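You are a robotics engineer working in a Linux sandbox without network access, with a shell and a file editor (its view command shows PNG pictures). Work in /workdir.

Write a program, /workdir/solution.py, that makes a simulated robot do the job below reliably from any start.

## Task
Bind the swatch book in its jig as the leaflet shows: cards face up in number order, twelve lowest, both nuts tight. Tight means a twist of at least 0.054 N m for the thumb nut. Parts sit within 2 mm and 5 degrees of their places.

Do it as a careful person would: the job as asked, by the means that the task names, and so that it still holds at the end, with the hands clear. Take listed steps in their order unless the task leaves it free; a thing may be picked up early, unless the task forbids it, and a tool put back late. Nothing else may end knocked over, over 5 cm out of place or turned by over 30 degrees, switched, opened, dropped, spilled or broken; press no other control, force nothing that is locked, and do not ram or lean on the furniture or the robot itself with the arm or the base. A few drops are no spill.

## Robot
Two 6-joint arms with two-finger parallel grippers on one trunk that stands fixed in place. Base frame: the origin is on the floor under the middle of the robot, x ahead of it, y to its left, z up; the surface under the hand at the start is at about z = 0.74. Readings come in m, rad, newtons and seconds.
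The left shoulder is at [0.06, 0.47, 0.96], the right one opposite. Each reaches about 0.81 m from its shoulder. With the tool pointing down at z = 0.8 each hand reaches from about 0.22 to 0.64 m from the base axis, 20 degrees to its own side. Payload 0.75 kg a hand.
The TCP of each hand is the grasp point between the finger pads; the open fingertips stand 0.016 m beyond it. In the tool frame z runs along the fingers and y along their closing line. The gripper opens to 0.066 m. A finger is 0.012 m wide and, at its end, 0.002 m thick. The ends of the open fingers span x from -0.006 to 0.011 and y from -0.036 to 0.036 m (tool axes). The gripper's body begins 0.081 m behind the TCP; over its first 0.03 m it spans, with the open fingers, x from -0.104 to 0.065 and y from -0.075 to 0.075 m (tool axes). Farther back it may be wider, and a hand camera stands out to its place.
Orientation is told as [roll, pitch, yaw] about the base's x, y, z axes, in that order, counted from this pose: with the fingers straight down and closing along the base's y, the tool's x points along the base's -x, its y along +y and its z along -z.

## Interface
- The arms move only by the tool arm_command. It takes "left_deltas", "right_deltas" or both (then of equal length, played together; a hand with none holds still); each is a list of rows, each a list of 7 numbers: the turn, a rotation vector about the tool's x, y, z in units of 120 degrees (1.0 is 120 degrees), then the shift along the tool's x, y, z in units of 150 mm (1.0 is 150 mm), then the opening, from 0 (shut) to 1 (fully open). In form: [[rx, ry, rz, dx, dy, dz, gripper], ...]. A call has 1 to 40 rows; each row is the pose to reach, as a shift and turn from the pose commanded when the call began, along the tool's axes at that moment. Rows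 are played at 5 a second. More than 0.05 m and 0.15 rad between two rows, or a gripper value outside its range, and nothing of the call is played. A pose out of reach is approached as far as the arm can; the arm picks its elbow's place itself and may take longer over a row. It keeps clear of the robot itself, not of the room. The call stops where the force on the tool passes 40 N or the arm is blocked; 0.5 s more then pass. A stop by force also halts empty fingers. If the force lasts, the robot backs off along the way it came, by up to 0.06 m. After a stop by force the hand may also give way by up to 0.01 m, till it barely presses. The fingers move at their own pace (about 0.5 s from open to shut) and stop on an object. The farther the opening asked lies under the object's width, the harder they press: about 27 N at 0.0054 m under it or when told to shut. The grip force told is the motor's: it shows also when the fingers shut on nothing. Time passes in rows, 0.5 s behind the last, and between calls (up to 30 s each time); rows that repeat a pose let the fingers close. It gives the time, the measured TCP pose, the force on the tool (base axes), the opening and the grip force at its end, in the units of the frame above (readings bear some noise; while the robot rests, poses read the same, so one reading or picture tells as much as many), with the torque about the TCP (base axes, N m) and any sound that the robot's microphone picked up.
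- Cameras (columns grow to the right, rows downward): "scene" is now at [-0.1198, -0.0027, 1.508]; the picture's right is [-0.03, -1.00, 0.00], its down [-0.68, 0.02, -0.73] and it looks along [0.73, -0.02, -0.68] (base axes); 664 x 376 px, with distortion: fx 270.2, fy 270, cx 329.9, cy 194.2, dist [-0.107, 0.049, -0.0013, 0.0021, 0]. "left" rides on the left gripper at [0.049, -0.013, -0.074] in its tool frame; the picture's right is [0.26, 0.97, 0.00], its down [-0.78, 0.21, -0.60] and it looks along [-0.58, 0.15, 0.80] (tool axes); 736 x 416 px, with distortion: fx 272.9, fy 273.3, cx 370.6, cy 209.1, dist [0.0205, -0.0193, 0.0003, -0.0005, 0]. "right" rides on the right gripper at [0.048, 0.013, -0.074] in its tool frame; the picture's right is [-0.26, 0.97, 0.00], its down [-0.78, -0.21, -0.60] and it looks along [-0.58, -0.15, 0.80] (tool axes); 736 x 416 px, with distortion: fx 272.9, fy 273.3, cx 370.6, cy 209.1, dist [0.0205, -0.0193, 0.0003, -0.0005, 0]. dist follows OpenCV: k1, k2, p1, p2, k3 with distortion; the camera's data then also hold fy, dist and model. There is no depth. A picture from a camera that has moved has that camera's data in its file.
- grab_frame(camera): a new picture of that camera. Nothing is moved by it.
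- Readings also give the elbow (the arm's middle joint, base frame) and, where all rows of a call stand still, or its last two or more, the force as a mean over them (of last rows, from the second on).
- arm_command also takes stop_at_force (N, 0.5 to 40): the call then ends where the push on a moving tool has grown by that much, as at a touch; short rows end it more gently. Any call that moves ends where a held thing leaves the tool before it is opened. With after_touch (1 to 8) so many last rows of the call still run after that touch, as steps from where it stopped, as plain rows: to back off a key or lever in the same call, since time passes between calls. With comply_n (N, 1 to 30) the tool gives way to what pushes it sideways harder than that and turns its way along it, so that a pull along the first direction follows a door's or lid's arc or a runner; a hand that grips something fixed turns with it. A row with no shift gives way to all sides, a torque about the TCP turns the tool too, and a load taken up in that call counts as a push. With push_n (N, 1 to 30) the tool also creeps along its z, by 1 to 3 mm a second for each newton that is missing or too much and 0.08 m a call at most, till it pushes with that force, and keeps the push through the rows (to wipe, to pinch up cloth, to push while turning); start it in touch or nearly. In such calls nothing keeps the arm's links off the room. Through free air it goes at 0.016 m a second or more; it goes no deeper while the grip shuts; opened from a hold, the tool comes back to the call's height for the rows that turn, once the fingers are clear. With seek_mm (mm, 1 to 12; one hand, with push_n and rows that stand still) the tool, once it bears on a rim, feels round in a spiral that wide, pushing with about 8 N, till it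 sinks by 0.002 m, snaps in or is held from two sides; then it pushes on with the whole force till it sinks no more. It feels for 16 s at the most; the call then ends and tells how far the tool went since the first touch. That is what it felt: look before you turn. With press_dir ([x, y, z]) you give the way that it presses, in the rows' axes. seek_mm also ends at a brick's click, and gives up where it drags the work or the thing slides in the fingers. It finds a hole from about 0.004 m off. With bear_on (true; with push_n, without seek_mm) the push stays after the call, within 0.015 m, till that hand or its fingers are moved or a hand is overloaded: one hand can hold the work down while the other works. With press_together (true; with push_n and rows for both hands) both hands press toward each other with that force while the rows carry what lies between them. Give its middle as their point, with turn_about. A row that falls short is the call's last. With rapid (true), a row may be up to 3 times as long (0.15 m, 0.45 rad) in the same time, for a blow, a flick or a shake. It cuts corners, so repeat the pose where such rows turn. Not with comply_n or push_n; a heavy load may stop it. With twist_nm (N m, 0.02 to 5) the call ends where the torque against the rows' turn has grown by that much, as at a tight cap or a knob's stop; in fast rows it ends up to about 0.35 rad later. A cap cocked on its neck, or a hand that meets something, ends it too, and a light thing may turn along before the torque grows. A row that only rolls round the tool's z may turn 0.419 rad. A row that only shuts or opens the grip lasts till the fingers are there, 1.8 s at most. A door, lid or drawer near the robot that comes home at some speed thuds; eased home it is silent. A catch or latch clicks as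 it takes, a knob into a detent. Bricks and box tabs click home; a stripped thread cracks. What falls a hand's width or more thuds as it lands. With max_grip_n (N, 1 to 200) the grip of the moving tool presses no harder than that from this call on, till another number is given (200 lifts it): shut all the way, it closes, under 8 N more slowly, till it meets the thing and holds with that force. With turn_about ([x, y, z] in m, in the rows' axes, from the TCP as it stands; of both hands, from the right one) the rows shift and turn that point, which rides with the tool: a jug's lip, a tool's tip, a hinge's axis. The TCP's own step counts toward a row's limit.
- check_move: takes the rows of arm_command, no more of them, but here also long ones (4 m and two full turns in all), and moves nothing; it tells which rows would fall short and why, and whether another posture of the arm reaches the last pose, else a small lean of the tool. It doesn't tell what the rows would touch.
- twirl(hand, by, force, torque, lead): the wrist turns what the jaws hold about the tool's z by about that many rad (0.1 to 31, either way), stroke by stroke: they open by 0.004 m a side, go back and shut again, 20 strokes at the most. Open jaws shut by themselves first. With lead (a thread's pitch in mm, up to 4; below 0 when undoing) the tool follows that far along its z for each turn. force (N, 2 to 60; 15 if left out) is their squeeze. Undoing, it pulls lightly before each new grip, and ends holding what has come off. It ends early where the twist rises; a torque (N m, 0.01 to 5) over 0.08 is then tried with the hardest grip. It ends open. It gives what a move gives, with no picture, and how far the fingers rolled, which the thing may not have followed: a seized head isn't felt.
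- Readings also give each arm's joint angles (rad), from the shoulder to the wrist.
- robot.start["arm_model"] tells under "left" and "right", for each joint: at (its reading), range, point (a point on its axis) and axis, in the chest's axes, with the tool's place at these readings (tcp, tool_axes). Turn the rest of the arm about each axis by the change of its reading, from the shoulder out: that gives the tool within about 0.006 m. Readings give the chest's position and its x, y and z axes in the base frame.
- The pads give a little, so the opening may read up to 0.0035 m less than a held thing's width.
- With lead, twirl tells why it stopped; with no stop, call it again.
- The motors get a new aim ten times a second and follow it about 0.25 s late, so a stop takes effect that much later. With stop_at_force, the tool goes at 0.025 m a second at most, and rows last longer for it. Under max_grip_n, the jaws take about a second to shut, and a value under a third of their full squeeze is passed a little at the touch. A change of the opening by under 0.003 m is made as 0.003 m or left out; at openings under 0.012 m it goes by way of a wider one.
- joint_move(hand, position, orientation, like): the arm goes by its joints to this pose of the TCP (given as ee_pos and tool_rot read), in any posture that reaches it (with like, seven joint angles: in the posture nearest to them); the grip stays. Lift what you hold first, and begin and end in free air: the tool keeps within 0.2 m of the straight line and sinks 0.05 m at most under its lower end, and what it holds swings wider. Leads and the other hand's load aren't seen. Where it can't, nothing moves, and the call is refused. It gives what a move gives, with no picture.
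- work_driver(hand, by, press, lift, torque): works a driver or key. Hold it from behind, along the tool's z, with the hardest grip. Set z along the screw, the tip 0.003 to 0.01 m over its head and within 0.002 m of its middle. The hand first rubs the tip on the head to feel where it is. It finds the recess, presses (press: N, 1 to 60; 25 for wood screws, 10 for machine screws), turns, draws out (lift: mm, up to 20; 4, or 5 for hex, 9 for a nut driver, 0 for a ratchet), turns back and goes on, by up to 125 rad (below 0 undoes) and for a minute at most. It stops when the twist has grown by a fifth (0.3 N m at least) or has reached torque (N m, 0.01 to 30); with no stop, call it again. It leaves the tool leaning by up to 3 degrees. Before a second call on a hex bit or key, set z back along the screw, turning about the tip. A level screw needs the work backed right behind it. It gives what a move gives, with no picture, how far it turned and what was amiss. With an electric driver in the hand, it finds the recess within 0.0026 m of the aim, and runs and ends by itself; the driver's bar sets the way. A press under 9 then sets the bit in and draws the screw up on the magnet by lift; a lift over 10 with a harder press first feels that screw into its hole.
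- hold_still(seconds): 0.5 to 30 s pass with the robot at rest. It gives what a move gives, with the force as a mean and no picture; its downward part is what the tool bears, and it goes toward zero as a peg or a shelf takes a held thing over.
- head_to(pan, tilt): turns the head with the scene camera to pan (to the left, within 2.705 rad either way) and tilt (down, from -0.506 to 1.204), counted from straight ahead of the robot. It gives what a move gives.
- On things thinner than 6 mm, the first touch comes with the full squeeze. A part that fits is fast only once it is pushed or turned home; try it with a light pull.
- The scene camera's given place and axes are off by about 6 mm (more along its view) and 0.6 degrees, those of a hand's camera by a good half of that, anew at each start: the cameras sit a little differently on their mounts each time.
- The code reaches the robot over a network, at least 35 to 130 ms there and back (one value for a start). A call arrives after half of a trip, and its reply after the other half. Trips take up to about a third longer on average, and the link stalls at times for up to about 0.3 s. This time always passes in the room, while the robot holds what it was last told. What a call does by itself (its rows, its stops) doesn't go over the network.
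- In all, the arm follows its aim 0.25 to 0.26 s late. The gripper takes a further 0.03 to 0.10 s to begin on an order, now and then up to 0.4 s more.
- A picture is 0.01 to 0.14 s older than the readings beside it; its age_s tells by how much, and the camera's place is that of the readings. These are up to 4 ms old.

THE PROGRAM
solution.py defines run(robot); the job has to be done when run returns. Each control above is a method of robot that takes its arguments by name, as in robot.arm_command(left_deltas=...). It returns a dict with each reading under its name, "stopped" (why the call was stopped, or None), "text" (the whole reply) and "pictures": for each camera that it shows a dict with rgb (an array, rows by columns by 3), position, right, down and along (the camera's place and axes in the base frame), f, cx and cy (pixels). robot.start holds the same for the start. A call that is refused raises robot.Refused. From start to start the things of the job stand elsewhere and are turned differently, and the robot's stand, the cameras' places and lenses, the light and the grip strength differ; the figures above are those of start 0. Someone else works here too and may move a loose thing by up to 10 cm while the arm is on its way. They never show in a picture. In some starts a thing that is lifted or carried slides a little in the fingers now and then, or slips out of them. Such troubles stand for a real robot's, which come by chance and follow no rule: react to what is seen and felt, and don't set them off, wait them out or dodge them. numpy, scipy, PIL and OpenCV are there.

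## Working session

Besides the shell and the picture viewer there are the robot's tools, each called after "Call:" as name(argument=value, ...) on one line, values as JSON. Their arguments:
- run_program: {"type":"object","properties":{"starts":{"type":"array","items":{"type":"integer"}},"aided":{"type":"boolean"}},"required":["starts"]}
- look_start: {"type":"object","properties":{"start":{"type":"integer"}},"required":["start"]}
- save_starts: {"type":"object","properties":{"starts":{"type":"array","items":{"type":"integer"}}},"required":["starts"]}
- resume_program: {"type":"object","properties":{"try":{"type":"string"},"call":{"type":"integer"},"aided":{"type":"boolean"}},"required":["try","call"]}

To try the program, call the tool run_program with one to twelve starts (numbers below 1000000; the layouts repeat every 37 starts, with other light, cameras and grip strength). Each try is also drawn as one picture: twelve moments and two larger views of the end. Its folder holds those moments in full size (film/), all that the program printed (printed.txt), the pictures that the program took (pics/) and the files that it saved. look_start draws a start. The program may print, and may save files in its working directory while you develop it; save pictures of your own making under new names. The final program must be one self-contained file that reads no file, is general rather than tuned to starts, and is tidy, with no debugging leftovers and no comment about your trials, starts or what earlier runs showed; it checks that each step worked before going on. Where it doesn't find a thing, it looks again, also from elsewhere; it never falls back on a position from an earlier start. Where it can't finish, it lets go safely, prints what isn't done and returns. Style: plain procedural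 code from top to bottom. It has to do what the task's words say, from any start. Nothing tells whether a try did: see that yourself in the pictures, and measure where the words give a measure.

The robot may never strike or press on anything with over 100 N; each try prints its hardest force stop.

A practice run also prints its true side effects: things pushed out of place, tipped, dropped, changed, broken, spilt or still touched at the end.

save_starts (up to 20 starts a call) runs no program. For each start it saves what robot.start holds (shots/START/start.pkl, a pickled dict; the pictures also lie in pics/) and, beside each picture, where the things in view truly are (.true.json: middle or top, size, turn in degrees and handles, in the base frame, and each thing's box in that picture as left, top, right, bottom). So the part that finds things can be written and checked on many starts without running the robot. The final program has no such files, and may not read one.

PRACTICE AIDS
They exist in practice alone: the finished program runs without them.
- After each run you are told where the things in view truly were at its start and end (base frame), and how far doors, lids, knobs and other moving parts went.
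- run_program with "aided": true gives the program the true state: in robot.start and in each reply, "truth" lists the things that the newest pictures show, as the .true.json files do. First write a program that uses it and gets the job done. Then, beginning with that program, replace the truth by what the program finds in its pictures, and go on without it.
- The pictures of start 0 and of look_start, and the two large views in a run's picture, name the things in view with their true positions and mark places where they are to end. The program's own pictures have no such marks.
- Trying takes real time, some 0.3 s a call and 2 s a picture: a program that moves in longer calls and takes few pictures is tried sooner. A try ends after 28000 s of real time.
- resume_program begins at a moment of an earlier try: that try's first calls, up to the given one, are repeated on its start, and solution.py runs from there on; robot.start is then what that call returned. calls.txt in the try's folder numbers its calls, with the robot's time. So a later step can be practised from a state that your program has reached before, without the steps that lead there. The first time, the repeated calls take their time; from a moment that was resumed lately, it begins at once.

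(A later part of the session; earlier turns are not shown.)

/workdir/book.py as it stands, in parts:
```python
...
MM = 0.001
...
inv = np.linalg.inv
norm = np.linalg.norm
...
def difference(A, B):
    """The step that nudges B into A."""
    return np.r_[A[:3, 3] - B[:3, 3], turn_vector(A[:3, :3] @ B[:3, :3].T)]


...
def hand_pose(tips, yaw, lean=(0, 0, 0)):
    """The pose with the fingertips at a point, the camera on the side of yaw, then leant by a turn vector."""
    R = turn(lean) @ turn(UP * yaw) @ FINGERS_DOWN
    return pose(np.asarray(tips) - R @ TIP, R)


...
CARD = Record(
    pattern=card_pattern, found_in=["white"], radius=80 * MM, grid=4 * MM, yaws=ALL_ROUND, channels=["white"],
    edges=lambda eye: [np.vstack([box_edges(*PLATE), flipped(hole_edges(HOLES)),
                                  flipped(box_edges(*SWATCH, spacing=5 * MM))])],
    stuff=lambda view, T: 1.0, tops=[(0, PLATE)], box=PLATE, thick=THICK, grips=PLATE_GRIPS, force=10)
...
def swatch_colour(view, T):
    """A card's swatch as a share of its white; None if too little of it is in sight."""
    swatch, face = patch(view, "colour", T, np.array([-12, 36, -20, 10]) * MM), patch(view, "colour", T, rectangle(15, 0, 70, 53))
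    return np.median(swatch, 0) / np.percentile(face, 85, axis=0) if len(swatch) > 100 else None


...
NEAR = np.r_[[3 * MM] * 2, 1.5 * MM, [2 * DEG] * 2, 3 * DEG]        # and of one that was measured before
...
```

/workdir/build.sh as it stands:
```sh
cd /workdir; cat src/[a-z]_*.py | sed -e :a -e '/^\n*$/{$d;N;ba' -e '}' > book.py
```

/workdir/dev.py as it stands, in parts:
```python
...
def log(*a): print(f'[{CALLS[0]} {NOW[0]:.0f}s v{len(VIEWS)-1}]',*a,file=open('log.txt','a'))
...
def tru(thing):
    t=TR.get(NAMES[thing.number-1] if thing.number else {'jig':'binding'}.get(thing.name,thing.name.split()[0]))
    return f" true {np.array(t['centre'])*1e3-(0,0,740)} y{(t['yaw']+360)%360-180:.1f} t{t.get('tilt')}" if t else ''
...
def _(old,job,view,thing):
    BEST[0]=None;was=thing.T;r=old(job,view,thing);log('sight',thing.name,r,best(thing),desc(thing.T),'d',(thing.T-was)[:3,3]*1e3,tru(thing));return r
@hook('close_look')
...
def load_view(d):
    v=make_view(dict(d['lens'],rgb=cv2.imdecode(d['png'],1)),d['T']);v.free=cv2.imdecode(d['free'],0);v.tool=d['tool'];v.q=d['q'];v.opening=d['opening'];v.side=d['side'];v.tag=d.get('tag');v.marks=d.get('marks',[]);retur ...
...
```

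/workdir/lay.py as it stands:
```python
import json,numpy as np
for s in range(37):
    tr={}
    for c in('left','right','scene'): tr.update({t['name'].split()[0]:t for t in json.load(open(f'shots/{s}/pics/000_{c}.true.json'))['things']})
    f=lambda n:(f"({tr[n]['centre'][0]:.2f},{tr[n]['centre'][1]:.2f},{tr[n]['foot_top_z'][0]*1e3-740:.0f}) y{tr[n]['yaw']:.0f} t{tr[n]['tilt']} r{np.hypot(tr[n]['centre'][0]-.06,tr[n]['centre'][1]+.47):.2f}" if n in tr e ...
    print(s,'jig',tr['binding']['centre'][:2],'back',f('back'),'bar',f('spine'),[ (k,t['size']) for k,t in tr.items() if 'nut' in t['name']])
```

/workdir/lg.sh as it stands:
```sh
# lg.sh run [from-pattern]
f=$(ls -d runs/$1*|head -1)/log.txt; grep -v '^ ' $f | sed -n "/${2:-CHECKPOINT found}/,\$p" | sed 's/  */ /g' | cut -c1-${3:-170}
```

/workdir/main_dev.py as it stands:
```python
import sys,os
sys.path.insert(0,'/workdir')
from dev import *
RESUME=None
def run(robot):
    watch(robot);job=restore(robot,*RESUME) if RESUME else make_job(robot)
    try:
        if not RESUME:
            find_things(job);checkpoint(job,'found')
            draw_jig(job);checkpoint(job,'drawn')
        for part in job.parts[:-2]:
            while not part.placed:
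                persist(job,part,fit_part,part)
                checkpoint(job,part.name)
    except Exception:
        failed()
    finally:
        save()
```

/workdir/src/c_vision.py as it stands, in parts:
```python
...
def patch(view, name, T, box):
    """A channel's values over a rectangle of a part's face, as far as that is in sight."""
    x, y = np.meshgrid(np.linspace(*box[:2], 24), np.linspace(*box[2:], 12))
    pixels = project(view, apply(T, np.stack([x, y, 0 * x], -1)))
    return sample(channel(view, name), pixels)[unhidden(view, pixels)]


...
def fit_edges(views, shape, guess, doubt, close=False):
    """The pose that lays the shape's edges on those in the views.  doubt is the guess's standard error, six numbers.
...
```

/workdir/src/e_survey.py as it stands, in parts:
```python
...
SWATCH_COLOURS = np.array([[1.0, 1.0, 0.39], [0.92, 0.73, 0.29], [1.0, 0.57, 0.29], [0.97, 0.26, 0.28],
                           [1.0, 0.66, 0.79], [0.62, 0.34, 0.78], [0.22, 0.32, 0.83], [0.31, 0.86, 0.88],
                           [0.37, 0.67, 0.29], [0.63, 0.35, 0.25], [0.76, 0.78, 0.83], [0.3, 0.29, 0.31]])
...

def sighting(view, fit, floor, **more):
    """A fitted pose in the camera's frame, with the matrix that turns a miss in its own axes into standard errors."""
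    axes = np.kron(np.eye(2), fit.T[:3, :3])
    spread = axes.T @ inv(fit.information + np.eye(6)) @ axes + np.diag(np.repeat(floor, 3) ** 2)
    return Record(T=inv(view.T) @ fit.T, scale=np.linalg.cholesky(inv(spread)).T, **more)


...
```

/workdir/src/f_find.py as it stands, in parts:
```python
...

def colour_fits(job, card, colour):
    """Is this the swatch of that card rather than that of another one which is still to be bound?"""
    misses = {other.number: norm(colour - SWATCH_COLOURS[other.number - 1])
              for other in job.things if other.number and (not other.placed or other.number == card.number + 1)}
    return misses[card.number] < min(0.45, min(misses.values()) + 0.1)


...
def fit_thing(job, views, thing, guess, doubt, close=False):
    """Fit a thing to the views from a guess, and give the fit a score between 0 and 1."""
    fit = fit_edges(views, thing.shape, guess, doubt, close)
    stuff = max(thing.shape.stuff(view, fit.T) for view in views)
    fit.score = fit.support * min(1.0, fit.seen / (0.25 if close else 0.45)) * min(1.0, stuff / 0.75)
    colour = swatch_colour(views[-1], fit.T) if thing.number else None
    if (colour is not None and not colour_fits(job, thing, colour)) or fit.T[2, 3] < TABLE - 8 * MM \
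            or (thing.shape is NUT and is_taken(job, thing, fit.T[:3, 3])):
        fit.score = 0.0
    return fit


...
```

View /workdir/pics/m.png

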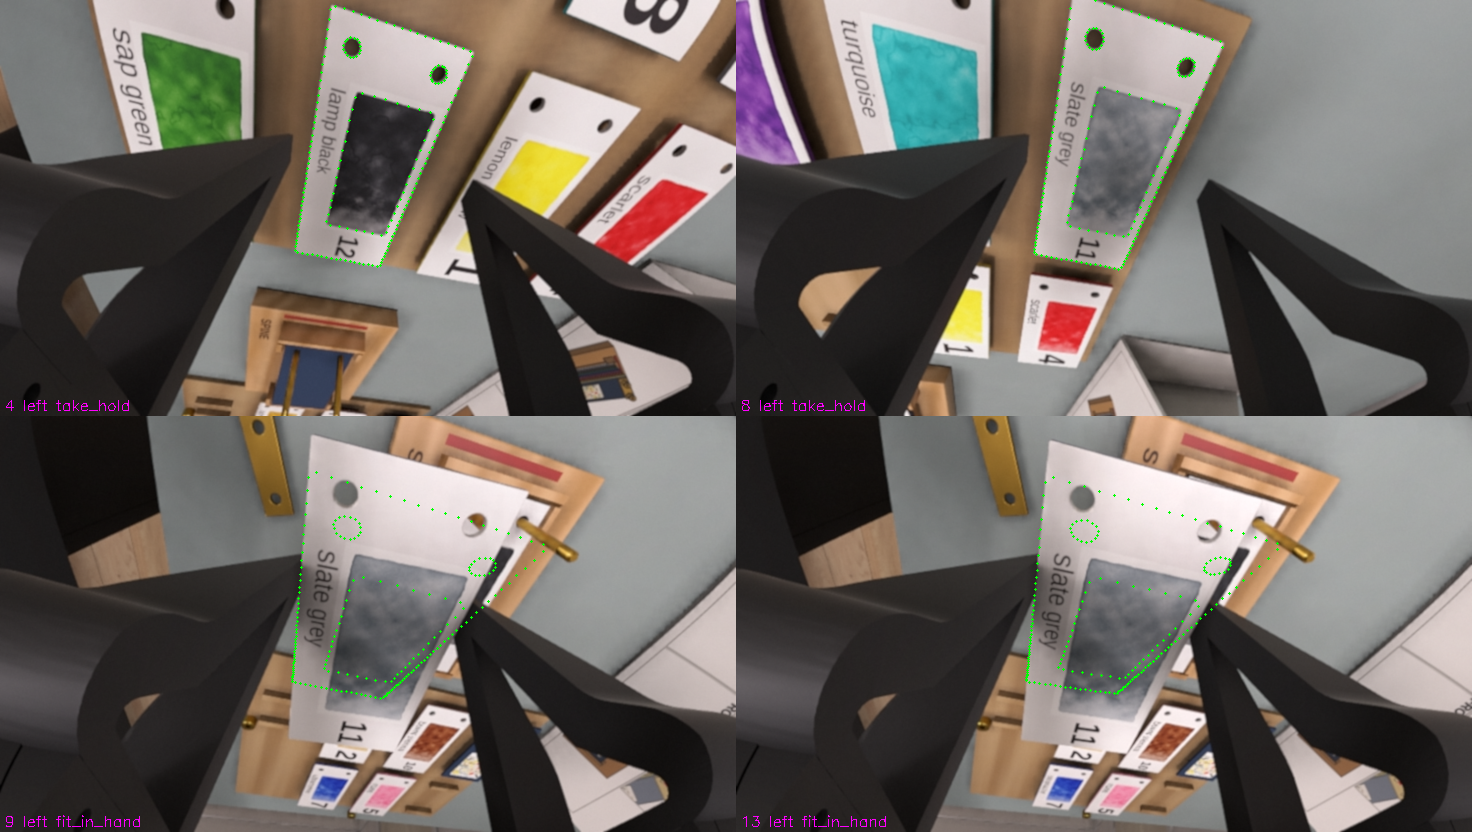

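```bash
cd /workdir && cat > t10.py <<'EOF'
from dev import *
L=pickle.load(open('runs/016_start27/log.pkl','rb'))
hand=hand_pose(np.array([25,0,-6])*MM,0)
for k in (5,9,13,17,21,25):
    v=load_view(L['views'][k])
    f=fit_edges([v],CARD,v.tool@inv(hand),NEAR,True)
    print(k,f.support,f.seen,swatch_colour(v,f.T), difference(inv(v.tool)@f.T,inv(hand))*[1e3,1e3,1e3,57,57,57])
    sw=patch(v,'colour',f.T,np.array([20,36,-20,10])*MM);wh=patch(v,'colour',f.T,np.array([41,48,-20,10])*MM)
    print('   ',np.median(sw,0)/np.median(wh,0))
for k in (4,7,8,12):
    v=load_view(L['views'][k]);T=v.marks[0][1]
    sw=patch(v,'colour',T,np.array([20,36,-20,10])*MM);wh=patch(v,'colour',T,np.array([41,48,-20,10])*MM)
    print(k,swatch_colour(v,T),np.median(sw,0)/np.median(wh,0))
EOF
python t10.py
```

```text
5 0.9775252525252525 0.8888888888888888 [0.16 0.16 0.17] [ 0.28  0.16 -0.67 -0.09  0.12 -0.01]
    [0.15 0.15 0.16]
9 0.9106033648593813 0.8939393939393939 [0.47 0.5  0.53] [ 0.01  1.14 -2.67 -0.76 -0.17 -2.31]
    [0.52 0.55 0.58]
13 0.9265442936951317 0.8838383838383839 [0.47 0.51 0.53] [-1.38  0.77 -2.81 -0.61 -0.25 -1.44]
    [0.51 0.54 0.56]
17 0.92776886035313 0.898989898989899 [0.47 0.5  0.52] [-0.86  0.4  -1.08 -0.27 -0.32 -0.57]
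    [0.52 0.55 0.58]
21 0.915243415802075 0.8838383838383839 [0.46 0.5  0.52] [-0.26  0.31 -1.56 -0.46  0.09 -0.4 ]
    [0.52 0.55 0.57]
25 0.8603177575927834 0.8939393939393939 [0.47 0.5  0.53] [-1.13  0.27 -2.11 -0.56 -0.24 -0.34]
    [0.52 0.54 0.57]
4 [0.21 0.21 0.22] [0.19 0.19 0.21]
7 [0.2  0.2  0.22] [0.2  0.2  0.21]
8 [0.54 0.58 0.6 ] [0.61 0.65 0.68]
12 [0.55 0.59 0.61] [0.62 0.66 0.68]
```

```bash
cd /workdir && python - <<'EOF'
import re
p='src/f_find.py';s=open(p).read()
s=s.replace('''    misses = {other.number: norm(colour - SWATCH_COLOURS[other.number - 1])
''','''    misses = {other.number: colour_miss(colour, SWATCH_COLOURS[other.number - 1])
''')
s=s.replace('''    colour = swatch_colour(views[-1], fit.T) if thing.number else None
''','''    colour = swatch_colour(views[-1], fit.T) if thing.number and not is_held(job, thing) else None
''')
s=s.replace('''def colour_fits(job''','''def is_held(job, thing):
    return any(arm.held is thing for arm in job.arms)


def colour_fits(job''')
open(p,'w').write(s)
p='src/e_survey.py';s=open(p).read()
s=s.replace('''def sighting(view''','''def colour_miss(colour, swatch):
    """How far a colour is from a swatch, whatever the exposure has done to its depth."""
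    return norm(colour - swatch ** np.linspace(0.9, 2.6, 18)[:, None], axis=1).min()


def sighting(view''',1)
open(p,'w').write(s)
p='dev.py';s=open(p).read()
s=s.replace("(thing.T-was)[:3,3]*1e3,tru(thing));return r","(thing.T-was)[:3,3]*1e3,tru(thing),swatch_colour(view,thing.T) if thing.number else '');return r")
open(p,'w').write(s)
EOF
sh build.sh; cp main_dev.py solution.py; python lay.py | head -40
```

```text
0 jig [0.485, -0.09] back (0.68,-0.38,0) y165 t3 r0.62 bar (0.33,0.00,0) y-99 t0 r0.54 []
1 jig [0.485, 0.06] back (0.64,-0.31,0) y-175 t9 r0.60 bar (0.48,-0.14,17) y-31 t0 r0.53 []
2 jig [0.485, 0.01] back (0.63,-0.38,0) y33 t11 r0.57 bar (0.43,-0.38,17) y38 t0 r0.38 []
3 jig [0.435, -0.04] back (0.33,-0.31,6) y90 t4 r0.31 bar (0.29,-0.08,0) y89 t0 r0.46 []
4 jig [0.435, 0.01] back (0.50,-0.42,0) y-172 t6 r0.44 bar (0.62,-0.30,0) y38 t0 r0.58 []
5 jig [0.485, 0.01] back (0.67,-0.38,0) y-1 t7 r0.62 bar (0.33,-0.23,6) y-178 t0 r0.36 []
6 jig [0.485, 0.06] back (0.64,-0.34,0) y154 t9 r0.59 bar (0.36,-0.17,6) y40 t13 r0.43 []
7 jig [0.485, -0.04] back (0.67,-0.36,0) y71 t7 r0.62 bar (0.36,-0.43,6) y12 t0 r0.30 []
8 jig [0.435, -0.14] back (0.51,-0.57,-3) y77 t13 r0.46 bar (0.32,-0.07,0) y158 t0 r0.47 []
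9 jig [0.435, 0.01] back (0.62,-0.35,0) y179 t3 r0.58 bar (0.39,-0.42,0) y-146 t8 r0.34 []
10 jig [0.535, 0.01] back (0.74,-0.32,0) y70 t0 r0.69 bar (0.36,-0.25,0) y-39 t12 r0.37 []
11 jig [0.485, 0.06] back (0.68,-0.26,0) y-80 t0 r0.65 bar (0.33,-0.25,6) y-28 t0 r0.35 []
12 jig [0.535, -0.09] back (0.74,-0.41,0) y-160 t3 r0.68 bar (0.43,0.04,0) y164 t0 r0.63 []
13 jig [0.485, -0.04] back (0.66,-0.38,0) y-64 t16 r0.61 bar (0.32,-0.45,6) y149 t0 r0.26 []
14 jig [0.535, -0.09] back (0.71,-0.48,0) y-139 t7 r0.65 bar (0.44,-0.47,6) y177 t0 r0.38 []
15 jig [0.435, -0.04] back (0.62,-0.34,0) y-109 t5 r0.58 bar (0.27,-0.34,6) y-165 t0 r0.25 []
16 jig [0.535, 0.01] back (0.71,-0.39,0) y-90 t7 r0.66 bar (0.53,-0.44,0) y-75 t12 r0.47 []
17 jig [0.385, 0.01] back (0.54,-0.33,0) y-80 t20 r0.50 bar (0.49,-0.06,0) y98 t0 r0.60 []
18 jig [0.485, 0.01] back (0.32,-0.39,6) y93 t0 r0.27 bar (0.54,-0.25,17) y57 t0 r0.52 []
19 jig [0.385, -0.09] back (0.52,-0.43,6) y16 t10 r0.46 bar (0.41,-0.25,17) y33 t0 r0.41 []
20 jig [0.435, 0.06] back (0.63,-0.28,0) y-14 t7 r0.60 bar (0.29,0.04,0) y-116 t0 r0.56 []
21 jig [0.535, 0.01] back (0.74,-0.30,0) y-141 t7 r0.70 bar (0.47,-0.16,6) y-137 t20 r0.51 []
22 jig [0.435, -0.09] back (0.56,-0.37,0) y-177 t10 r0.51 bar (0.39,-0.46,17) y63 t0 r0.33 []
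23 jig [0.485, -0.04] back (0.59,-0.46,0) y161 t13 r0.53 bar (0.33,-0.05,0) y-105 t0 r0.50 []
24 jig [0.435, 0.01] back (0.57,-0.34,4) y38 t6 r0.53 bar (0.57,-0.09,0) y167 t7 r0.64 []
25 jig [0.535, 0.01] back (0.68,-0.34,14) y-110 t0 r0.63 bar (0.50,-0.19,17) y-154 t0 r0.52 []
26 jig [0.485, 0.01] back (0.31,-0.34,6) y-91 t0 r0.28 bar (0.57,-0.19,17) y-150 t0 r0.58 []
27 jig [0.435, 0.06] back (0.56,-0.38,0) y173 t7 r0.51 bar (0.28,0.10,0) y-161 t0 r0.61 []
28 jig [0.435, 0.01] back (0.60,-0.39,0) y166 t9 r0.54 bar (0.30,0.04,0) y-106 t0 r0.56 []
29 jig [0.535, -0.04] back (0.69,-0.46,0) y-144 t5 r0.63 bar (0.39,-0.20,6) y-80 t0 r0.43 []
30 jig [0.435, 0.01] back (0.58,-0.36,0) y170 t9 r0.53 bar (0.32,0.04,0) y-64 t0 r0.57 []
31 jig [0.535, -0.04] back (0.72,-0.40,0) y171 t3 r0.67 bar (0.35,-0.30,0) y146 t13 r0.33 []
32 jig [0.535, -0.04] back (0.72,-0.34,0) y171 t7 r0.67 bar (0.51,-0.42,13) y134 t8 r0.45 []
33 jig [0.435, -0.09] back (0.61,-0.46,0) y153 t4 r0.55 bar (0.48,-0.50,17) y-106 t0 r0.42 []
34 jig [0.485, 0.06] back (0.60,-0.24,0) y-179 t12 r0.59 bar (0.48,-0.07,17) y-96 t0 r0.58 []
35 jig [0.535, -0.04] back (0.73,-0.37,0) y-85 t0 r0.68 bar (0.37,-0.47,0) y163 t11 r0.31 []
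36 jig [0.485, 0.06] back (0.67,-0.25,0) y14 t7 r0.65 bar (0.62,-0.06,0) y84 t23 r0.69 []
```

Call:
run_program(starts=[27,20,17,0], aided=true)

```text
start 27: the program ran to its end; ended at 1571 s after 903 calls; force stops 0; side effects: none; picture: runs/017_start27/film.png
truly, at the start (base frame, m): binding jig middle [0.435, 0.06, 0.757], turned -90.0 degrees; back cover middle [0.56, -0.378, 0.77], turned 173.0 degrees; lemon yellow swatch card middle [0.474, 0.285, 0.755], turned -87.0 degrees; ochre swatch card middle [0.395, -0.127, 0.755], turned -92.0 degrees; orange swatch card middle [0.302, 0.426, 0.755], turned -87.0 degrees; scarlet swatch card middle [0.556, 0.29, 0.755], turned -87.0 degrees; rose swatch card middle [0.47, -0.28, 0.755], turned -92.0 degrees; violet swatch card middle [0.384, 0.43, 0.755], turned -87.0 degrees; ultramarine swatch card middle [0.388, -0.276, 0.755], turned -92.0 degrees; turquoise swatch card middle [0.466, 0.435, 0.755], turned -87.0 degrees; sap green swatch card middle [0.311, 0.276, 0.755], turned -87.0 degrees; burnt sienna swatch card middle [0.477, -0.13, 0.755], turned -92.0 degrees; slate grey swatch card middle [0.548, 0.439, 0.755], turned -87.0 degrees; lamp black swatch card middle [0.393, 0.28, 0.755], turned -87.0 degrees; front cover middle [0.559, -0.134, 0.755], turned -92.0 degrees; spine bar middle [0.281, 0.1, 0.742], turned -161.0 degrees
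truly, at the end (base frame, m): binding jig middle [0.408, 0.067, 0.757], turned -88.0 degrees; back cover middle [0.409, 0.067, 0.795], turned -87.0 degrees; lemon yellow swatch card middle [0.407, 0.068, 0.804], turned -89.0 degrees; ochre swatch card middle [0.411, 0.068, 0.801], turned -86.0 degrees; orange swatch card middle [0.409, 0.067, 0.798], turned -87.0 degrees; scarlet swatch card middle [0.409, 0.067, 0.795], turned -87.0 degrees; rose swatch card middle [0.408, 0.067, 0.793], turned -88.0 degrees; violet swatch card middle [0.409, 0.067, 0.79], turned -88.0 degrees; ultramarine swatch card middle [0.409, 0.067, 0.787], turned -88.0 degrees; turquoise swatch card middle [0.409, 0.067, 0.784], turned -88.0 degrees; sap green swatch card middle [0.408, 0.067, 0.781], turned -88.0 degrees; burnt sienna swatch card middle [0.408, 0.067, 0.778], turned -88.0 degrees; slate grey swatch card middle [0.409, 0.067, 0.775], turned -88.0 degrees; lamp black swatch card middle [0.409, 0.067, 0.772], turned -88.0 degrees; front cover middle [0.409, 0.067, 0.807], turned -87.0 degrees; spine bar middle [0.406, 0.121, 0.811], turned -87.0 degrees
the left arm stopped: stopped in row 1 (left hand): the held thing left the tool; the commanded pose is now the measured one; trying again
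the right arm stopped: stopped in row 4 (right hand): the held thing left the tool; the commanded pose is now the measured one; trying again
the card 2 does not go into its place; trying again
the fingers have missed the card 2; trying again
the fingers have missed the card 2; trying again
there is no way to take the card 2; trying again
there is no way to take the card 2; trying again
the right arm stopped: stopped in row 1 (right hand): the held thing left the tool; the commanded pose is now the measured one; trying again
the spine bar does not lie flat in its place; trying again
the hand does not show the spine bar as it should; trying again
the hand does not show the spine bar as it should; trying again

start 20: the program ran to its end; ended at 1164 s after 720 calls; force stops 0; side effects: swatch board1 is still touched; picture: runs/017_start20/film.png
truly, at the start (base frame, m): binding jig middle [0.435, 0.06, 0.757], turned -90.0 degrees; back cover middle [0.627, -0.279, 0.774], turned -14.0 degrees; lemon yellow swatch card middle [0.452, 0.261, 0.755], turned -98.0 degrees; ochre swatch card middle [0.394, -0.137, 0.755], turned -93.0 degrees; orange swatch card middle [0.309, 0.432, 0.755], turned -98.0 degrees; scarlet swatch card middle [0.533, 0.25, 0.755], turned -98.0 degrees; rose swatch card middle [0.467, -0.292, 0.755], turned -93.0 degrees; violet swatch card middle [0.39, 0.421, 0.755], turned -98.0 degrees; ultramarine swatch card middle [0.385, -0.287, 0.755], turned -93.0 degrees; turquoise swatch card middle [0.472, 0.41, 0.755], turned -98.0 degrees; sap green swatch card middle [0.289, 0.283, 0.755], turned -98.0 degrees; burnt sienna swatch card middle [0.476, -0.142, 0.755], turned -93.0 degrees; slate grey swatch card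 middle [0.553, 0.399, 0.755], turned -98.0 degrees; lamp black swatch card middle [0.37, 0.272, 0.755], turned -98.0 degrees; front cover middle [0.557, -0.147, 0.755], turned -93.0 degrees; spine bar middle [0.292, 0.044, 0.742], turned -116.0 degrees
truly, at the end (base frame, m): binding jig middle [0.406, 0.064, 0.757], turned -88.0 degrees; back cover middle [0.406, 0.064, 0.795], turned -87.0 degrees; lemon yellow swatch card middle [0.451, 0.261, 0.755], turned -98.0 degrees; ochre swatch card middle [0.491, -0.087, 0.754], turned -79.0 degrees; orange swatch card middle [0.407, 0.064, 0.799], turned -87.0 degrees; scarlet swatch card middle [0.406, 0.064, 0.796], turned -87.0 degrees; rose swatch card middle [0.408, 0.064, 0.793], turned -85.0 degrees; violet swatch card middle [0.408, 0.064, 0.79], turned -85.0 degrees; ultramarine swatch card middle [0.408, 0.064, 0.787], turned -85.0 degrees; turquoise swatch card middle [0.407, 0.064, 0.784], turned -86.0 degrees; sap green swatch card middle [0.407, 0.064, 0.781], turned -86.0 degrees; burnt sienna swatch card middle [0.406, 0.064, 0.778], turned -87.0 degrees; slate grey swatch card middle [0.406, 0.064, 0.775], turned -87.0 degrees; lamp black swatch card middle [0.406, 0.064, 0.772], turned -87.0 degrees; front cover middle [0.608, -0.067, 0.755], turned -80.0 degrees; spine bar middle [0.292, 0.044, 0.742], turned -116.0 degrees
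the right arm stopped: stopped in row 5 (right hand): the held thing left the tool; the commanded pose is now the measured one; trying again
the left arm stopped: stopped in row 4 (left hand): the held thing left the tool; the commanded pose is now the measured one; trying again
the left arm stopped: stopped in row 6 (left hand): the held thing left the tool; the commanded pose is now the measured one; trying again
the left arm stopped: stopped in row 4 (left hand): the held thing left the tool; the commanded pose is now the measured one; trying again
the posts are not where they were; trying again
the fingers have missed the card 5; trying again
the left arm stopped: stopped in row 5 (left hand): the held thing left the tool; the commanded pose is now the measured one; trying again
the fingers have missed the card 2; trying again
the posts are not where they were; trying again
the fingers have missed the right board; trying again
the fingers have missed the right board; trying again
book.Trouble: the fingers have missed the right board

start 17: the program ran to its end; ended at 1036 s after 522 calls; force stops 0; side effects: none; picture: runs/017_start17/film.png
truly, at the start (base frame, m): binding jig middle [0.385, 0.01, 0.757], turned -90.0 degrees; back cover middle [0.536, -0.329, 0.776], turned -80.0 degrees; lemon yellow swatch card middle [0.406, 0.227, 0.755], turned -85.0 degrees; ochre swatch card middle [0.33, -0.189, 0.755], turned -92.0 degrees; orange swatch card middle [0.23, 0.362, 0.755], turned -85.0 degrees; scarlet swatch card middle [0.488, 0.234, 0.755], turned -85.0 degrees; rose swatch card middle [0.408, -0.341, 0.755], turned -92.0 degrees; violet swatch card middle [0.312, 0.369, 0.755], turned -85.0 degrees; ultramarine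 swatch card middle [0.326, -0.339, 0.755], turned -92.0 degrees; turquoise swatch card middle [0.393, 0.376, 0.755], turned -85.0 degrees; sap green swatch card middle [0.243, 0.212, 0.755], turned -85.0 degrees; burnt sienna swatch card middle [0.412, -0.191, 0.755], turned -92.0 degrees; slate grey swatch card middle [0.475, 0.383, 0.755], turned -85.0 degrees; lamp black swatch card middle [0.325, 0.22, 0.755], turned -85.0 degrees; front cover middle [0.494, -0.194, 0.755], turned -92.0 degrees; spine bar middle [0.492, -0.059, 0.742], turned 98.0 degrees
truly, at the end (base frame, m): binding jig middle [0.386, 0.009, 0.757], turned -90.0 degrees; back cover middle [0.386, 0.009, 0.795], turned -90.0 degrees; lemon yellow swatch card middle [0.406, 0.227, 0.755], turned -85.0 degrees; ochre swatch card middle [0.33, -0.189, 0.755], turned -92.0 degrees; orange swatch card middle [0.23, 0.362, 0.755], turned -85.0 degrees; scarlet swatch card middle [0.386, 0.009, 0.796], turned -90.0 degrees; rose swatch card middle [0.386, 0.009, 0.793], turned -89.0 degrees; violet swatch card middle [0.387, 0.009, 0.79], turned -89.0 degrees; ultramarine swatch card middle [0.388, 0.009, 0.787], turned -88.0 degrees; turquoise swatch card middle [0.388, 0.009, 0.784], turned -88.0 degrees; sap green swatch card middle [0.388, 0.01, 0.781], turned -88.0 degrees; burnt sienna swatch card middle [0.387, 0.01, 0.778], turned -90.0 degrees; slate grey swatch card middle [0.387, 0.01, 0.775], turned -90.0 degrees; lamp black swatch card middle [0.386, 0.009, 0.772], turned -90.0 degrees; front cover middle [0.494, -0.194, 0.755], turned -92.0 degrees; spine bar middle [0.492, -0.059, 0.742], turned 98.0 degrees
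the fingers have missed the card 3; trying again
the fingers have missed the card 3; trying again
the fingers have missed the card 3; trying again
the fingers have missed the card 3; trying again
book.Trouble: the fingers have missed the card 3

start 0: the program ran to its end; ended at 1507 s after 824 calls; force stops 0; side effects: none; picture: runs/017_start0/film.png
truly, at the start (base frame, m): binding jig middle [0.485, -0.09, 0.757], turned -90.0 degrees; back cover middle [0.675, -0.383, 0.77], turned 165.0 degrees; lemon yellow swatch card middle [0.523, 0.137, 0.755], turned -90.0 degrees; ochre swatch card middle [0.415, -0.293, 0.755], turned -91.0 degrees; orange swatch card middle [0.358, 0.286, 0.755], turned -90.0 degrees; scarlet swatch card middle [0.605, 0.138, 0.755], turned -90.0 degrees; rose swatch card middle [0.495, -0.444, 0.755], turned -91.0 degrees; violet swatch card middle [0.44, 0.287, 0.755], turned -90.0 degrees; ultramarine swatch card middle [0.413, -0.443, 0.755], turned -91.0 degrees; turquoise swatch card middle [0.522, 0.287, 0.755], turned -90.0 degrees; sap green swatch card middle [0.359, 0.136, 0.755], turned -90.0 degrees; burnt sienna swatch card middle [0.497, -0.294, 0.755], turned -91.0 degrees; slate grey swatch card middle [0.604, 0.288, 0.755], turned -90.0 degrees; lamp black swatch card middle [0.441, 0.137, 0.755], turned -90.0 degrees; front cover middle [0.579, -0.295, 0.755], turned -91.0 degrees; spine bar middle [0.326, 0.004, 0.742], turned -99.0 degrees
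truly, at the end (base frame, m): binding jig middle [0.363, -0.062, 0.757], turned -89.0 degrees; back cover middle [0.363, -0.063, 0.795], turned -89.0 degrees; lemon yellow swatch card middle [0.4, -0.097, 0.784], turned -90.0 degrees; ochre swatch card middle [0.361, -0.062, 0.802], turned -90.0 degrees; orange swatch card middle [0.362, -0.063, 0.799], turned -90.0 degrees; scarlet swatch card middle [0.362, -0.063, 0.796], turned -90.0 degrees; rose swatch card middle [0.362, -0.063, 0.793], turned -90.0 degrees; violet swatch card middle [0.361, -0.063, 0.79], turned -91.0 degrees; ultramarine swatch card middle [0.361, -0.063, 0.787], turned -90.0 degrees; turquoise swatch card middle [0.361, -0.063, 0.784], turned -90.0 degrees; sap green swatch card middle [0.361, -0.063, 0.781], turned -90.0 degrees; burnt sienna swatch card middle [0.362, -0.062, 0.778], turned -90.0 degrees; slate grey swatch card middle [0.362, -0.062, 0.775], turned -90.0 degrees; lamp black swatch card middle [0.362, -0.062, 0.772], turned -89.0 degrees; front cover middle [0.403, -0.097, 0.784], turned -90.0 degrees; spine bar middle [0.348, 0.288, 0.748], turned -89.0 degrees
the back cover does not lie flat in its place; trying again
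the hand does not show the back cover as it should; trying again
there is no way to take the spine bar; trying again
there is no way to take the spine bar; trying again
the front cover does not lie flat in its place; trying again
the right arm stopped: stopped in row 4 (right hand): the held thing left the tool; the commanded pose is now the measured one; trying again
the posts are not where they were; trying again
the posts are not where they were; trying again
book.Trouble: not found: front cover
```

```bash
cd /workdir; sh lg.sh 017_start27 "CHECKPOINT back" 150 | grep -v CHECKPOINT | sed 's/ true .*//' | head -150
```

```text
[123 231s v46] TAKE back cover right cost5.1 lean40 at [61.71 0. 21.83] w41 o63
[125 240s v47] sight back cover True s0.82/0.82/0.87 [ 311.09 -276.48 8.32] y91.7 t0.8 d [-0.76 -0.2 -0.22]
[128 246s v47] lower 1 [-0.58 -0.05 0.27]
[129 247s v47] held [-0.22 0.07 -0.79] open 39.7
[132 252s v48] inhand s0.86/0.86/0.34 d [-0.19 -0.21 -0.37] [0.21 0.91 0.03] open 39.6 F17.5
[132 252s v48] sight jig True s1.00/1.00/0.46 [406.78 64.03 18.5 ] y91.9 t0.1 d [-1.32 0.16 -0.07]
[141 264s v48] settle 6 calls [-0.04 0.41 -0.26]
[143 267s v48] lower 2 [0.03 0.22 0.01]
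[144 267s v49] inhand s0.88/0.88/0.34 d [ 0.35 -0.04 0.6 ] [0.55 0.23 0.21] open 39.6 F17.2
[145 268s v49] lower 1 [-0.38 0.22 0.14]
[148 271s v50] sight back cover True s0.88/0.88/0.96 [406.97 64.85 30.78] y92.3 t0.6 d [ 0.21 0.82 -0.73]
[148 271s v50] TAKE card 12 left cost0.2 lean0 at [25. 0. -6.] w56 o66
[151 280s v51] sight card 12 True s0.99/0.99/0.99 [391.56 279.95 16.99] y93.2 t0.1 d [-0.01 -0.1 -0.01]
[156 287s v51] lower 2 [-0.1 0.2 -0.82]
[157 289s v51] held [ 0.76 -0.9 -0.86] open 55.4
[160 293s v52] inhand s0.97/0.97/0.90 d [-1.07 0.1 0.03] [-0.09 0.05 0.09] open 55.4 F8.9
[160 293s v52] posts d [ 1.98 -1.68 0.24] y92.0
[167 302s v52] settle 4 calls [ 0.36 0.24 -0.31]
[168 304s v52] lower 1 [-1.45 1.05 -1.06]
[169 304s v53] inhand s0.85/0.85/0.89 d [ 0.04 -0.02 0.07] [0.47 0.35 0.04] open 55.4 F8.7
[171 308s v53] lower 2 [0.48 0.46 1.58]
[174 311s v54] sight card 12 True s0.94/0.94/1.00 [407.63 63.42 34.25] y92.0 t0.0 d [-1.06 0.25 0.48]
[174 311s v54] TAKE card 11 left cost0.3 lean0 at [25. 0. -6.] w56 o66
[176 315s v55] sight card 11 True s0.99/0.99/0.97 [546.4 439.13 17.09] y93.2 t0.2 d [0.12 0.52 0.09]
[181 322s v55] lower 1 [-0.83 -0.11 -0.43]
[182 324s v55] held [-0.41 -0.21 -0.53] open 55.4
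[185 330s v56] inhand s0.91/0.91/0.90 d [-0.24 0.21 1.34] [-0.27 1.93 -0.22] open 55.4 F8.4
[185 330s v56] posts d [-0.81 0.02 -0.13] y92.1
[192 339s v56] settle 4 calls [-0.3 0.16 -0.15]
[194 342s v56] lower 2 [ 0.52 -1.07 -0.11]
[195 342s v57] inhand s0.86/0.86/0.90 d [0.18 0.04 2.56] [ 0.87 7.11 -0.05] open 55.4 F8.2
[198 345s v58] inhand s0.92/0.92/0.90 d [0. 0. 0.] [-0.4 0. 0.03] open 55.4 F8.1
[198 345s v58] posts d [ 0.72 -0.05 -0.08] y92.1
[202 352s v58] settle 1 calls [ 0.29 -0.45 -0.45]
[203 354s v58] lower 1 [-0.39 0.1 0.47]
[204 354s v59] inhand s0.83/0.83/0.90 d [-0.01 -0.01 0.02] [ 0.1 -0.01 -0.02] open 55.4 F8.0
[206 358s v59] lower 2 [-0.06 -0.54 2.09]
[209 361s v60] sight card 11 True s0.95/0.95/1.00 [408.51 62.57 37.27] y92.0 t0.1 d [-0.09 -0.56 0.72]
[209 361s v60] TAKE card 10 right cost3.1 lean25 at [-5. 0. -4.01] w56 o66
[212 371s v61] sight card 10 True s1.00/1.00/1.00 [ 476.09 -129.32 17.27] y87.6 t0.3 d [-0.29 0.35 0.27]
[218 379s v61] lower 2 [-0.7 0.36 -1.11]
[219 381s v61] held [-0.5 -1.08 -1.96] open 55.4
[222 385s v62] inhand s0.91/0.91/0.64 d [ 0.06 -0.22 0.34] [-0.03 0.39 0.11] open 55.4 F8.4
[222 385s v62] posts d [-1.56 0.87 -0.01] y92.2
[235 400s v62] settle 10 calls [0.74 0.2 1.48]
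[237 403s v62] lower 2 [ 0.69 0.06 -0.33]
[238 403s v63] inhand s0.98/0.98/0.64 d [ 0.04 -0.01 -0.23] [-0.15 0.93 -0.05] open 55.4 F8.8
[240 407s v63] lower 2 [0.39 1.4 2.87]
[243 410s v64] sight card 10 True s0.95/0.95/0.96 [407.19 65.37 40.11] y92.3 t0.1 d [0.01 1.36 0.56]
[243 410s v64] TAKE card 9 left cost0.2 lean5 at [25. 0. -5.59] w56 o66
[246 419s v65] sight card 9 True s1.00/1.00/1.00 [309.8 275.31 17.41] y93.2 t0.3 d [ 0.03 -0.01 0.41]
[249 424s v65] lower 1 [ 1.14 -0.72 0.25]
[250 426s v65] held [ 0.56 -0.07 -0.12] open 55.4
[253 430s v66] inhand s0.92/0.92/0.89 d [0.83 0.07 0.46] [ 0.16 -0.28 0.14] open 55.4 F8.3
[253 430s v66] posts d [ 1.35 -0.34 0.07] y92.0
[257 436s v66] settle 1 calls [ 0.45 -0.2 0.8 ]
[258 438s v66] lower 1 [ 1.18 0.82 -1.24]
[259 438s v67] inhand s0.88/0.88/0.89 d [-0.03 0.01 -0.09] [ 0.3 0.34 -0. ] open 55.4 F8.0
[261 441s v67] lower 2 [-0.16 -0.53 -0.08]
[264 444s v68] sight card 9 True s0.93/0.93/1.00 [408.12 63.54 43.29] y92.0 t0.1 d [-0.24 -0.12 0.68]
[264 444s v68] TAKE card 8 left cost0.3 lean0 at [25. 0. -6.] w56 o66
[266 448s v69] sight card 8 True s1.00/1.00/0.97 [464.92 434.64 17.4 ] y93.2 t0.1 d [0.36 0.21 0.4 ]
[271 455s v69] lower 1 [-1.91 -0.43 -0.95]
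[272 457s v69] held [-3.76 -1.12 -3.06] open 55.7
[274 460s v69] TROUBLE the left arm stopped: stopped in row 1 (left hand): the held thing left the tool; the commanded pose is now the measured one
[280 470s v71] close card 8 True s1.00/1.00/0.92 [460.9 433.97 16.43] y94.3 t0.1
[280 470s v71] TAKE card 8 left cost0.3 lean0 at [25. 0. -6.] w56 o66
[282 476s v72] sight card 8 True s0.99/0.99/1.00 [460.73 433.41 16.95] y94.3 t0.1 d [-0.17 -0.56 0.53]
[286 482s v72] lower 1 [ 0.9 0.33 -0.81]
[287 484s v72] held [ 1.17 0.53 -1.11] open 55.4
[290 489s v73] inhand s0.93/0.93/0.89 d [-0.37 -0.04 0.05] [-0.06 -0.11 0.32] open 55.4 F8.5
[290 489s v73] posts d [ 0.95 -0.34 -0.07] y91.9
[303 503s v73] settle 10 calls [0.67 0.3 0.07]
[304 505s v73] lower 1 [ 0.19 0.49 -2.18]
[305 505s v74] inhand s0.89/0.89/0.89 d [-0.07 0.02 0.17] [ 0.18 0.66 -0.02] open 55.4 F8.5
[307 509s v74] lower 2 [ 0.51 -0.8 1.82]
[310 512s v75] sight card 8 True s0.90/0.90/1.00 [408.89 63.83 46.32] y92.9 t0.3 d [-0.31 0.51 0.77]
[310 512s v75] TAKE card 7 right cost3.0 lean25 at [-5. 0. -4.01] w56 o66
[313 521s v76] sight card 7 True s1.00/1.00/1.00 [ 387.9 -276.03 17.51] y87.6 t0.2 d [-0.26 0.46 0.51]
[320 531s v76] lower 2 [-0.13 0.36 -0.39]
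[321 532s v76] held [ 0.49 0.4 -1.26] open 55.4
[324 538s v77] inhand s0.95/0.95/0.67 d [-0.11 -0.27 0.4 ] [-0.07 -0.01 0.02] open 55.4 F8.5
[324 538s v77] posts d [-2.65 1.08 -0.08] y92.3
[328 544s v77] settle 1 calls [-0.09 0.38 0.61]
[329 546s v77] lower 1 [ 0.31 0.06 -0.76]
[330 546s v78] inhand s0.97/0.97/0.67 d [ 0.02 0.04 -0.09] [0.1 0.04 0.03] open 55.4 F8.8
[332 549s v78] lower 2 [1.53 1.07 2.17]
[335 552s v79] sight card 7 True s0.87/0.87/0.96 [408.05 65.26 49.03] y92.5 t0.1 d [1.16 0.85 0.56]
[335 552s v79] TAKE card 6 left cost0.3 lean0 at [25. 0. -6.] w56 o66
[338 561s v80] sight card 6 True s1.00/1.00/0.99 [382.61 429.62 17.31] y93.2 t0.1 d [-0.19 -0.26 0.31]
[341 566s v80] lower 1 [-0.16 -3.08 0.02]
[342 568s v80] held [ 0.53 -2.68 -0.23] open 55.4
[345 574s v81] inhand s0.93/0.93/0.87 d [ 0.18 -0.46 0.46] [0.17 0.81 1.54] open 55.4 F8.6
[345 574s v81] posts d [ 1.92 -0.85 0.12] y92.0
[355 585s v81] settle 7 calls [ 0.18 -0.59 0.31]
[356 587s v81] lower 1 [ 0.6 0.12 -0.93]
[357 587s v82] inhand s0.93/0.93/0.87 d [-0.09 0.02 0.4 ] [ 0.58 1.43 -0.1 ] open 55.4 F9.2
[359 590s v82] lower 2 [ 1.19 -0.7 0.67]
[362 593s v83] sight card 6 True s0.88/0.88/0.98 [409.23 63.63 52.25] y92.5 t0.6 d [0.66 0.07 0.66]
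[362 593s v83] TAKE card 5 right cost3.0 lean25 at [-5. 0. -4.01] w56 o66
[365 602s v84] sight card 5 True s1.00/1.00/1.00 [ 469.92 -279.14 17.36] y87.6 t0.2 d [-0.1 0.5 0.36]
[368 608s v84] lower 1 [-0.2 2.06 0.04]
[369 609s v84] held [ 1.06 2.54 -0.04] open 55.4
[370 611s v84] TROUBLE the right arm stopped: stopped in row 4 (right hand): the held thing left the tool; the commanded pose is now the measured one
[376 623s v86] close card 5 True s1.00/1.00/0.89 [ 472.15 -279.07 15.99] y86.5 t0.9
[376 623s v86] TAKE card 5 right cost3.0 lean25 at [-5. 0. -4.01] w56 o66
[378 631s v87] sight card 5 True s1.00/1.00/1.00 [ 471.48 -279.18 17.48] y86.6 t0.2 d [-0.68 -0.1 1.5 ]
[381 636s v87] lower 1 [-0.1 0.33 -1.44]
[382 637s v87] held [ 1.18 0.09 -1.43] open 55.4
[385 643s v88] inhand s0.97/0.97/0.66 d [ 0. -0.29 0.44] [ 0.09 0.06 -0.01] open 55.4 F8.5
[385 643s v88] posts d [-0.51 0.61 -0.06] y92.1
[398 656s v88] settle 10 calls [0.34 0.72 0.56]
[399 659s v88] lower 1 [-0.97 -0.25 -2.64]
[400 659s v89] inhand s0.98/0.98/0.66 d [-0.06 0.07 -0.1 ] [0.11 0.38 0.1 ] open 55.4 F7.8
[402 662s v89] lower 2 [2.35 0.39 0.73]
[405 664s v90] sight card 5 True s0.84/0.84/0.93 [406.39 64.73 54.9 ] y91.9 t0.2 d [-1.76 0.56 0.36]
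[405 664s v90] TAKE card 4 left cost0.2 lean0 at [25. 0. -6.] w56 o66
[408 673s v91] sight card 4 True s1.00/1.00/1.00 [555.25 289.45 17.02] y93.2 t0.1 d [ 0.39 -0.03 0.02]
[411 679s v91] lower 1 [-0.44 0.17 -0.79]
[412 680s v91] held [-0.26 0.05 -1.68] open 55.4
[415 685s v92] inhand s0.94/0.94/0.89 d [-0.36 0.29 0.11] [ 0.02 -0.03 -0.35] open 55.4 F7.8
[415 685s v92] posts d [-0.56 -0.64 -0.05] y92.1
[420 692s v92] settle 2 calls [ 0.27 0.47 -0.31]
[421 694s v92] lower 1 [-0.28 0.19 -1.85]
[422 694s v93] inhand s0.85/0.85/0.89 d [-0.1 -0.01 -0.04] [-0.01 0.04 0. ] open 55.4 F8.5
[424 696s v93] lower 2 [ 0.9 -0.31 2.05]
[427 699s v94] sight card 4 True s0.90/0.90/1.00 [410.11 63.3 57.66] y93.3 t0.3 d [ 2.48 -0.23 0.18]
[427 699s v94] TAKE card 3 left cost0.7 lean10 at [25. 0. -5.18] w56 o66
[429 703s v95] sight card 3 True s1.00/1.00/1.00 [300.84 424.9 17.37] y93.2 t0.1 d [-0.18 -0.39 0.37]
[436 712s v95] lower 1 [ 1.6 -0.06 0.19]
[437 713s v95] held [ 2.02 -0.52 -0.25] open 55.4
[440 719s v96] inhand s0.94/0.94/0.88 d [-0.01 -0.27 0.28] [0.1 0.17 0.98] open 55.4 F9.0
[440 719s v96] posts d [ 0.6 -0.05 0.06] y92.1
[450 730s v96] settle 7 calls [0.09 0.38 1.03]
[451 732s v96] lower 1 [-0.02 0.62 -2.54]
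[452 732s v97] inhand s0.90/0.90/0.88 d [-0.04 -0.01 -0.01] [0.12 0.12 0. ] open 55.4 F8.1
[453 734s v97] lower 1 [0.39 0.79 0.36]
[456 738s v98] sight card 3 True s0.97/0.97/1.00 [408.9 64.2 60.23] y92.5 t0.4 d [ 0.74 0.72 -0.31]
[456 738s v98] TAKE card 2 right cost3.2 lean25 at [-5. 0. -4.01] w56 o66
[459 748s v99] sight card 2 True s1.00/1.00/1.00 [ 393.87 -126.5 17.64] y87.6 t0.2 d [-0.41 -0.14 0.64]
[464 755s v99] lower 2 [ 0.69 0.22 -1.17]
[465 757s v99] held [ 0.59 0.3 -1.92] open 55.4
[468 761s v100] inhand s1.00/1.00/0.66 d [-0.15 -0.29 0.23] [-0.2 0.56 -0.11] open 55.4 F8.3
[468 761s v100] posts d [-0.68 0.86 -0.08] y92.2
[478 772s v100] settle 7 calls [ 0.23 -0.43 -0.08]
[479 774s v100] lower 1 [-1.22 0.07 -0.09]
[480 774s v101] inhand s0.99/0.99/0.64 d [ 0.26 0.06 -0.78] [-0.1 6.02 -0.11] open 55.4 F8.0
[483 778s v102] inhand s0.95/0.95/0.63 d [-0.03 -0.05 -0.04] [-0.1 0.32 -0.01] open 55.4 F8.1
[483 778s v102] posts d [-0.88 -0.1 -0.04] y92.8
[494 791s v102] settle 8 calls [-0.22 -0.21 -0.66]
```

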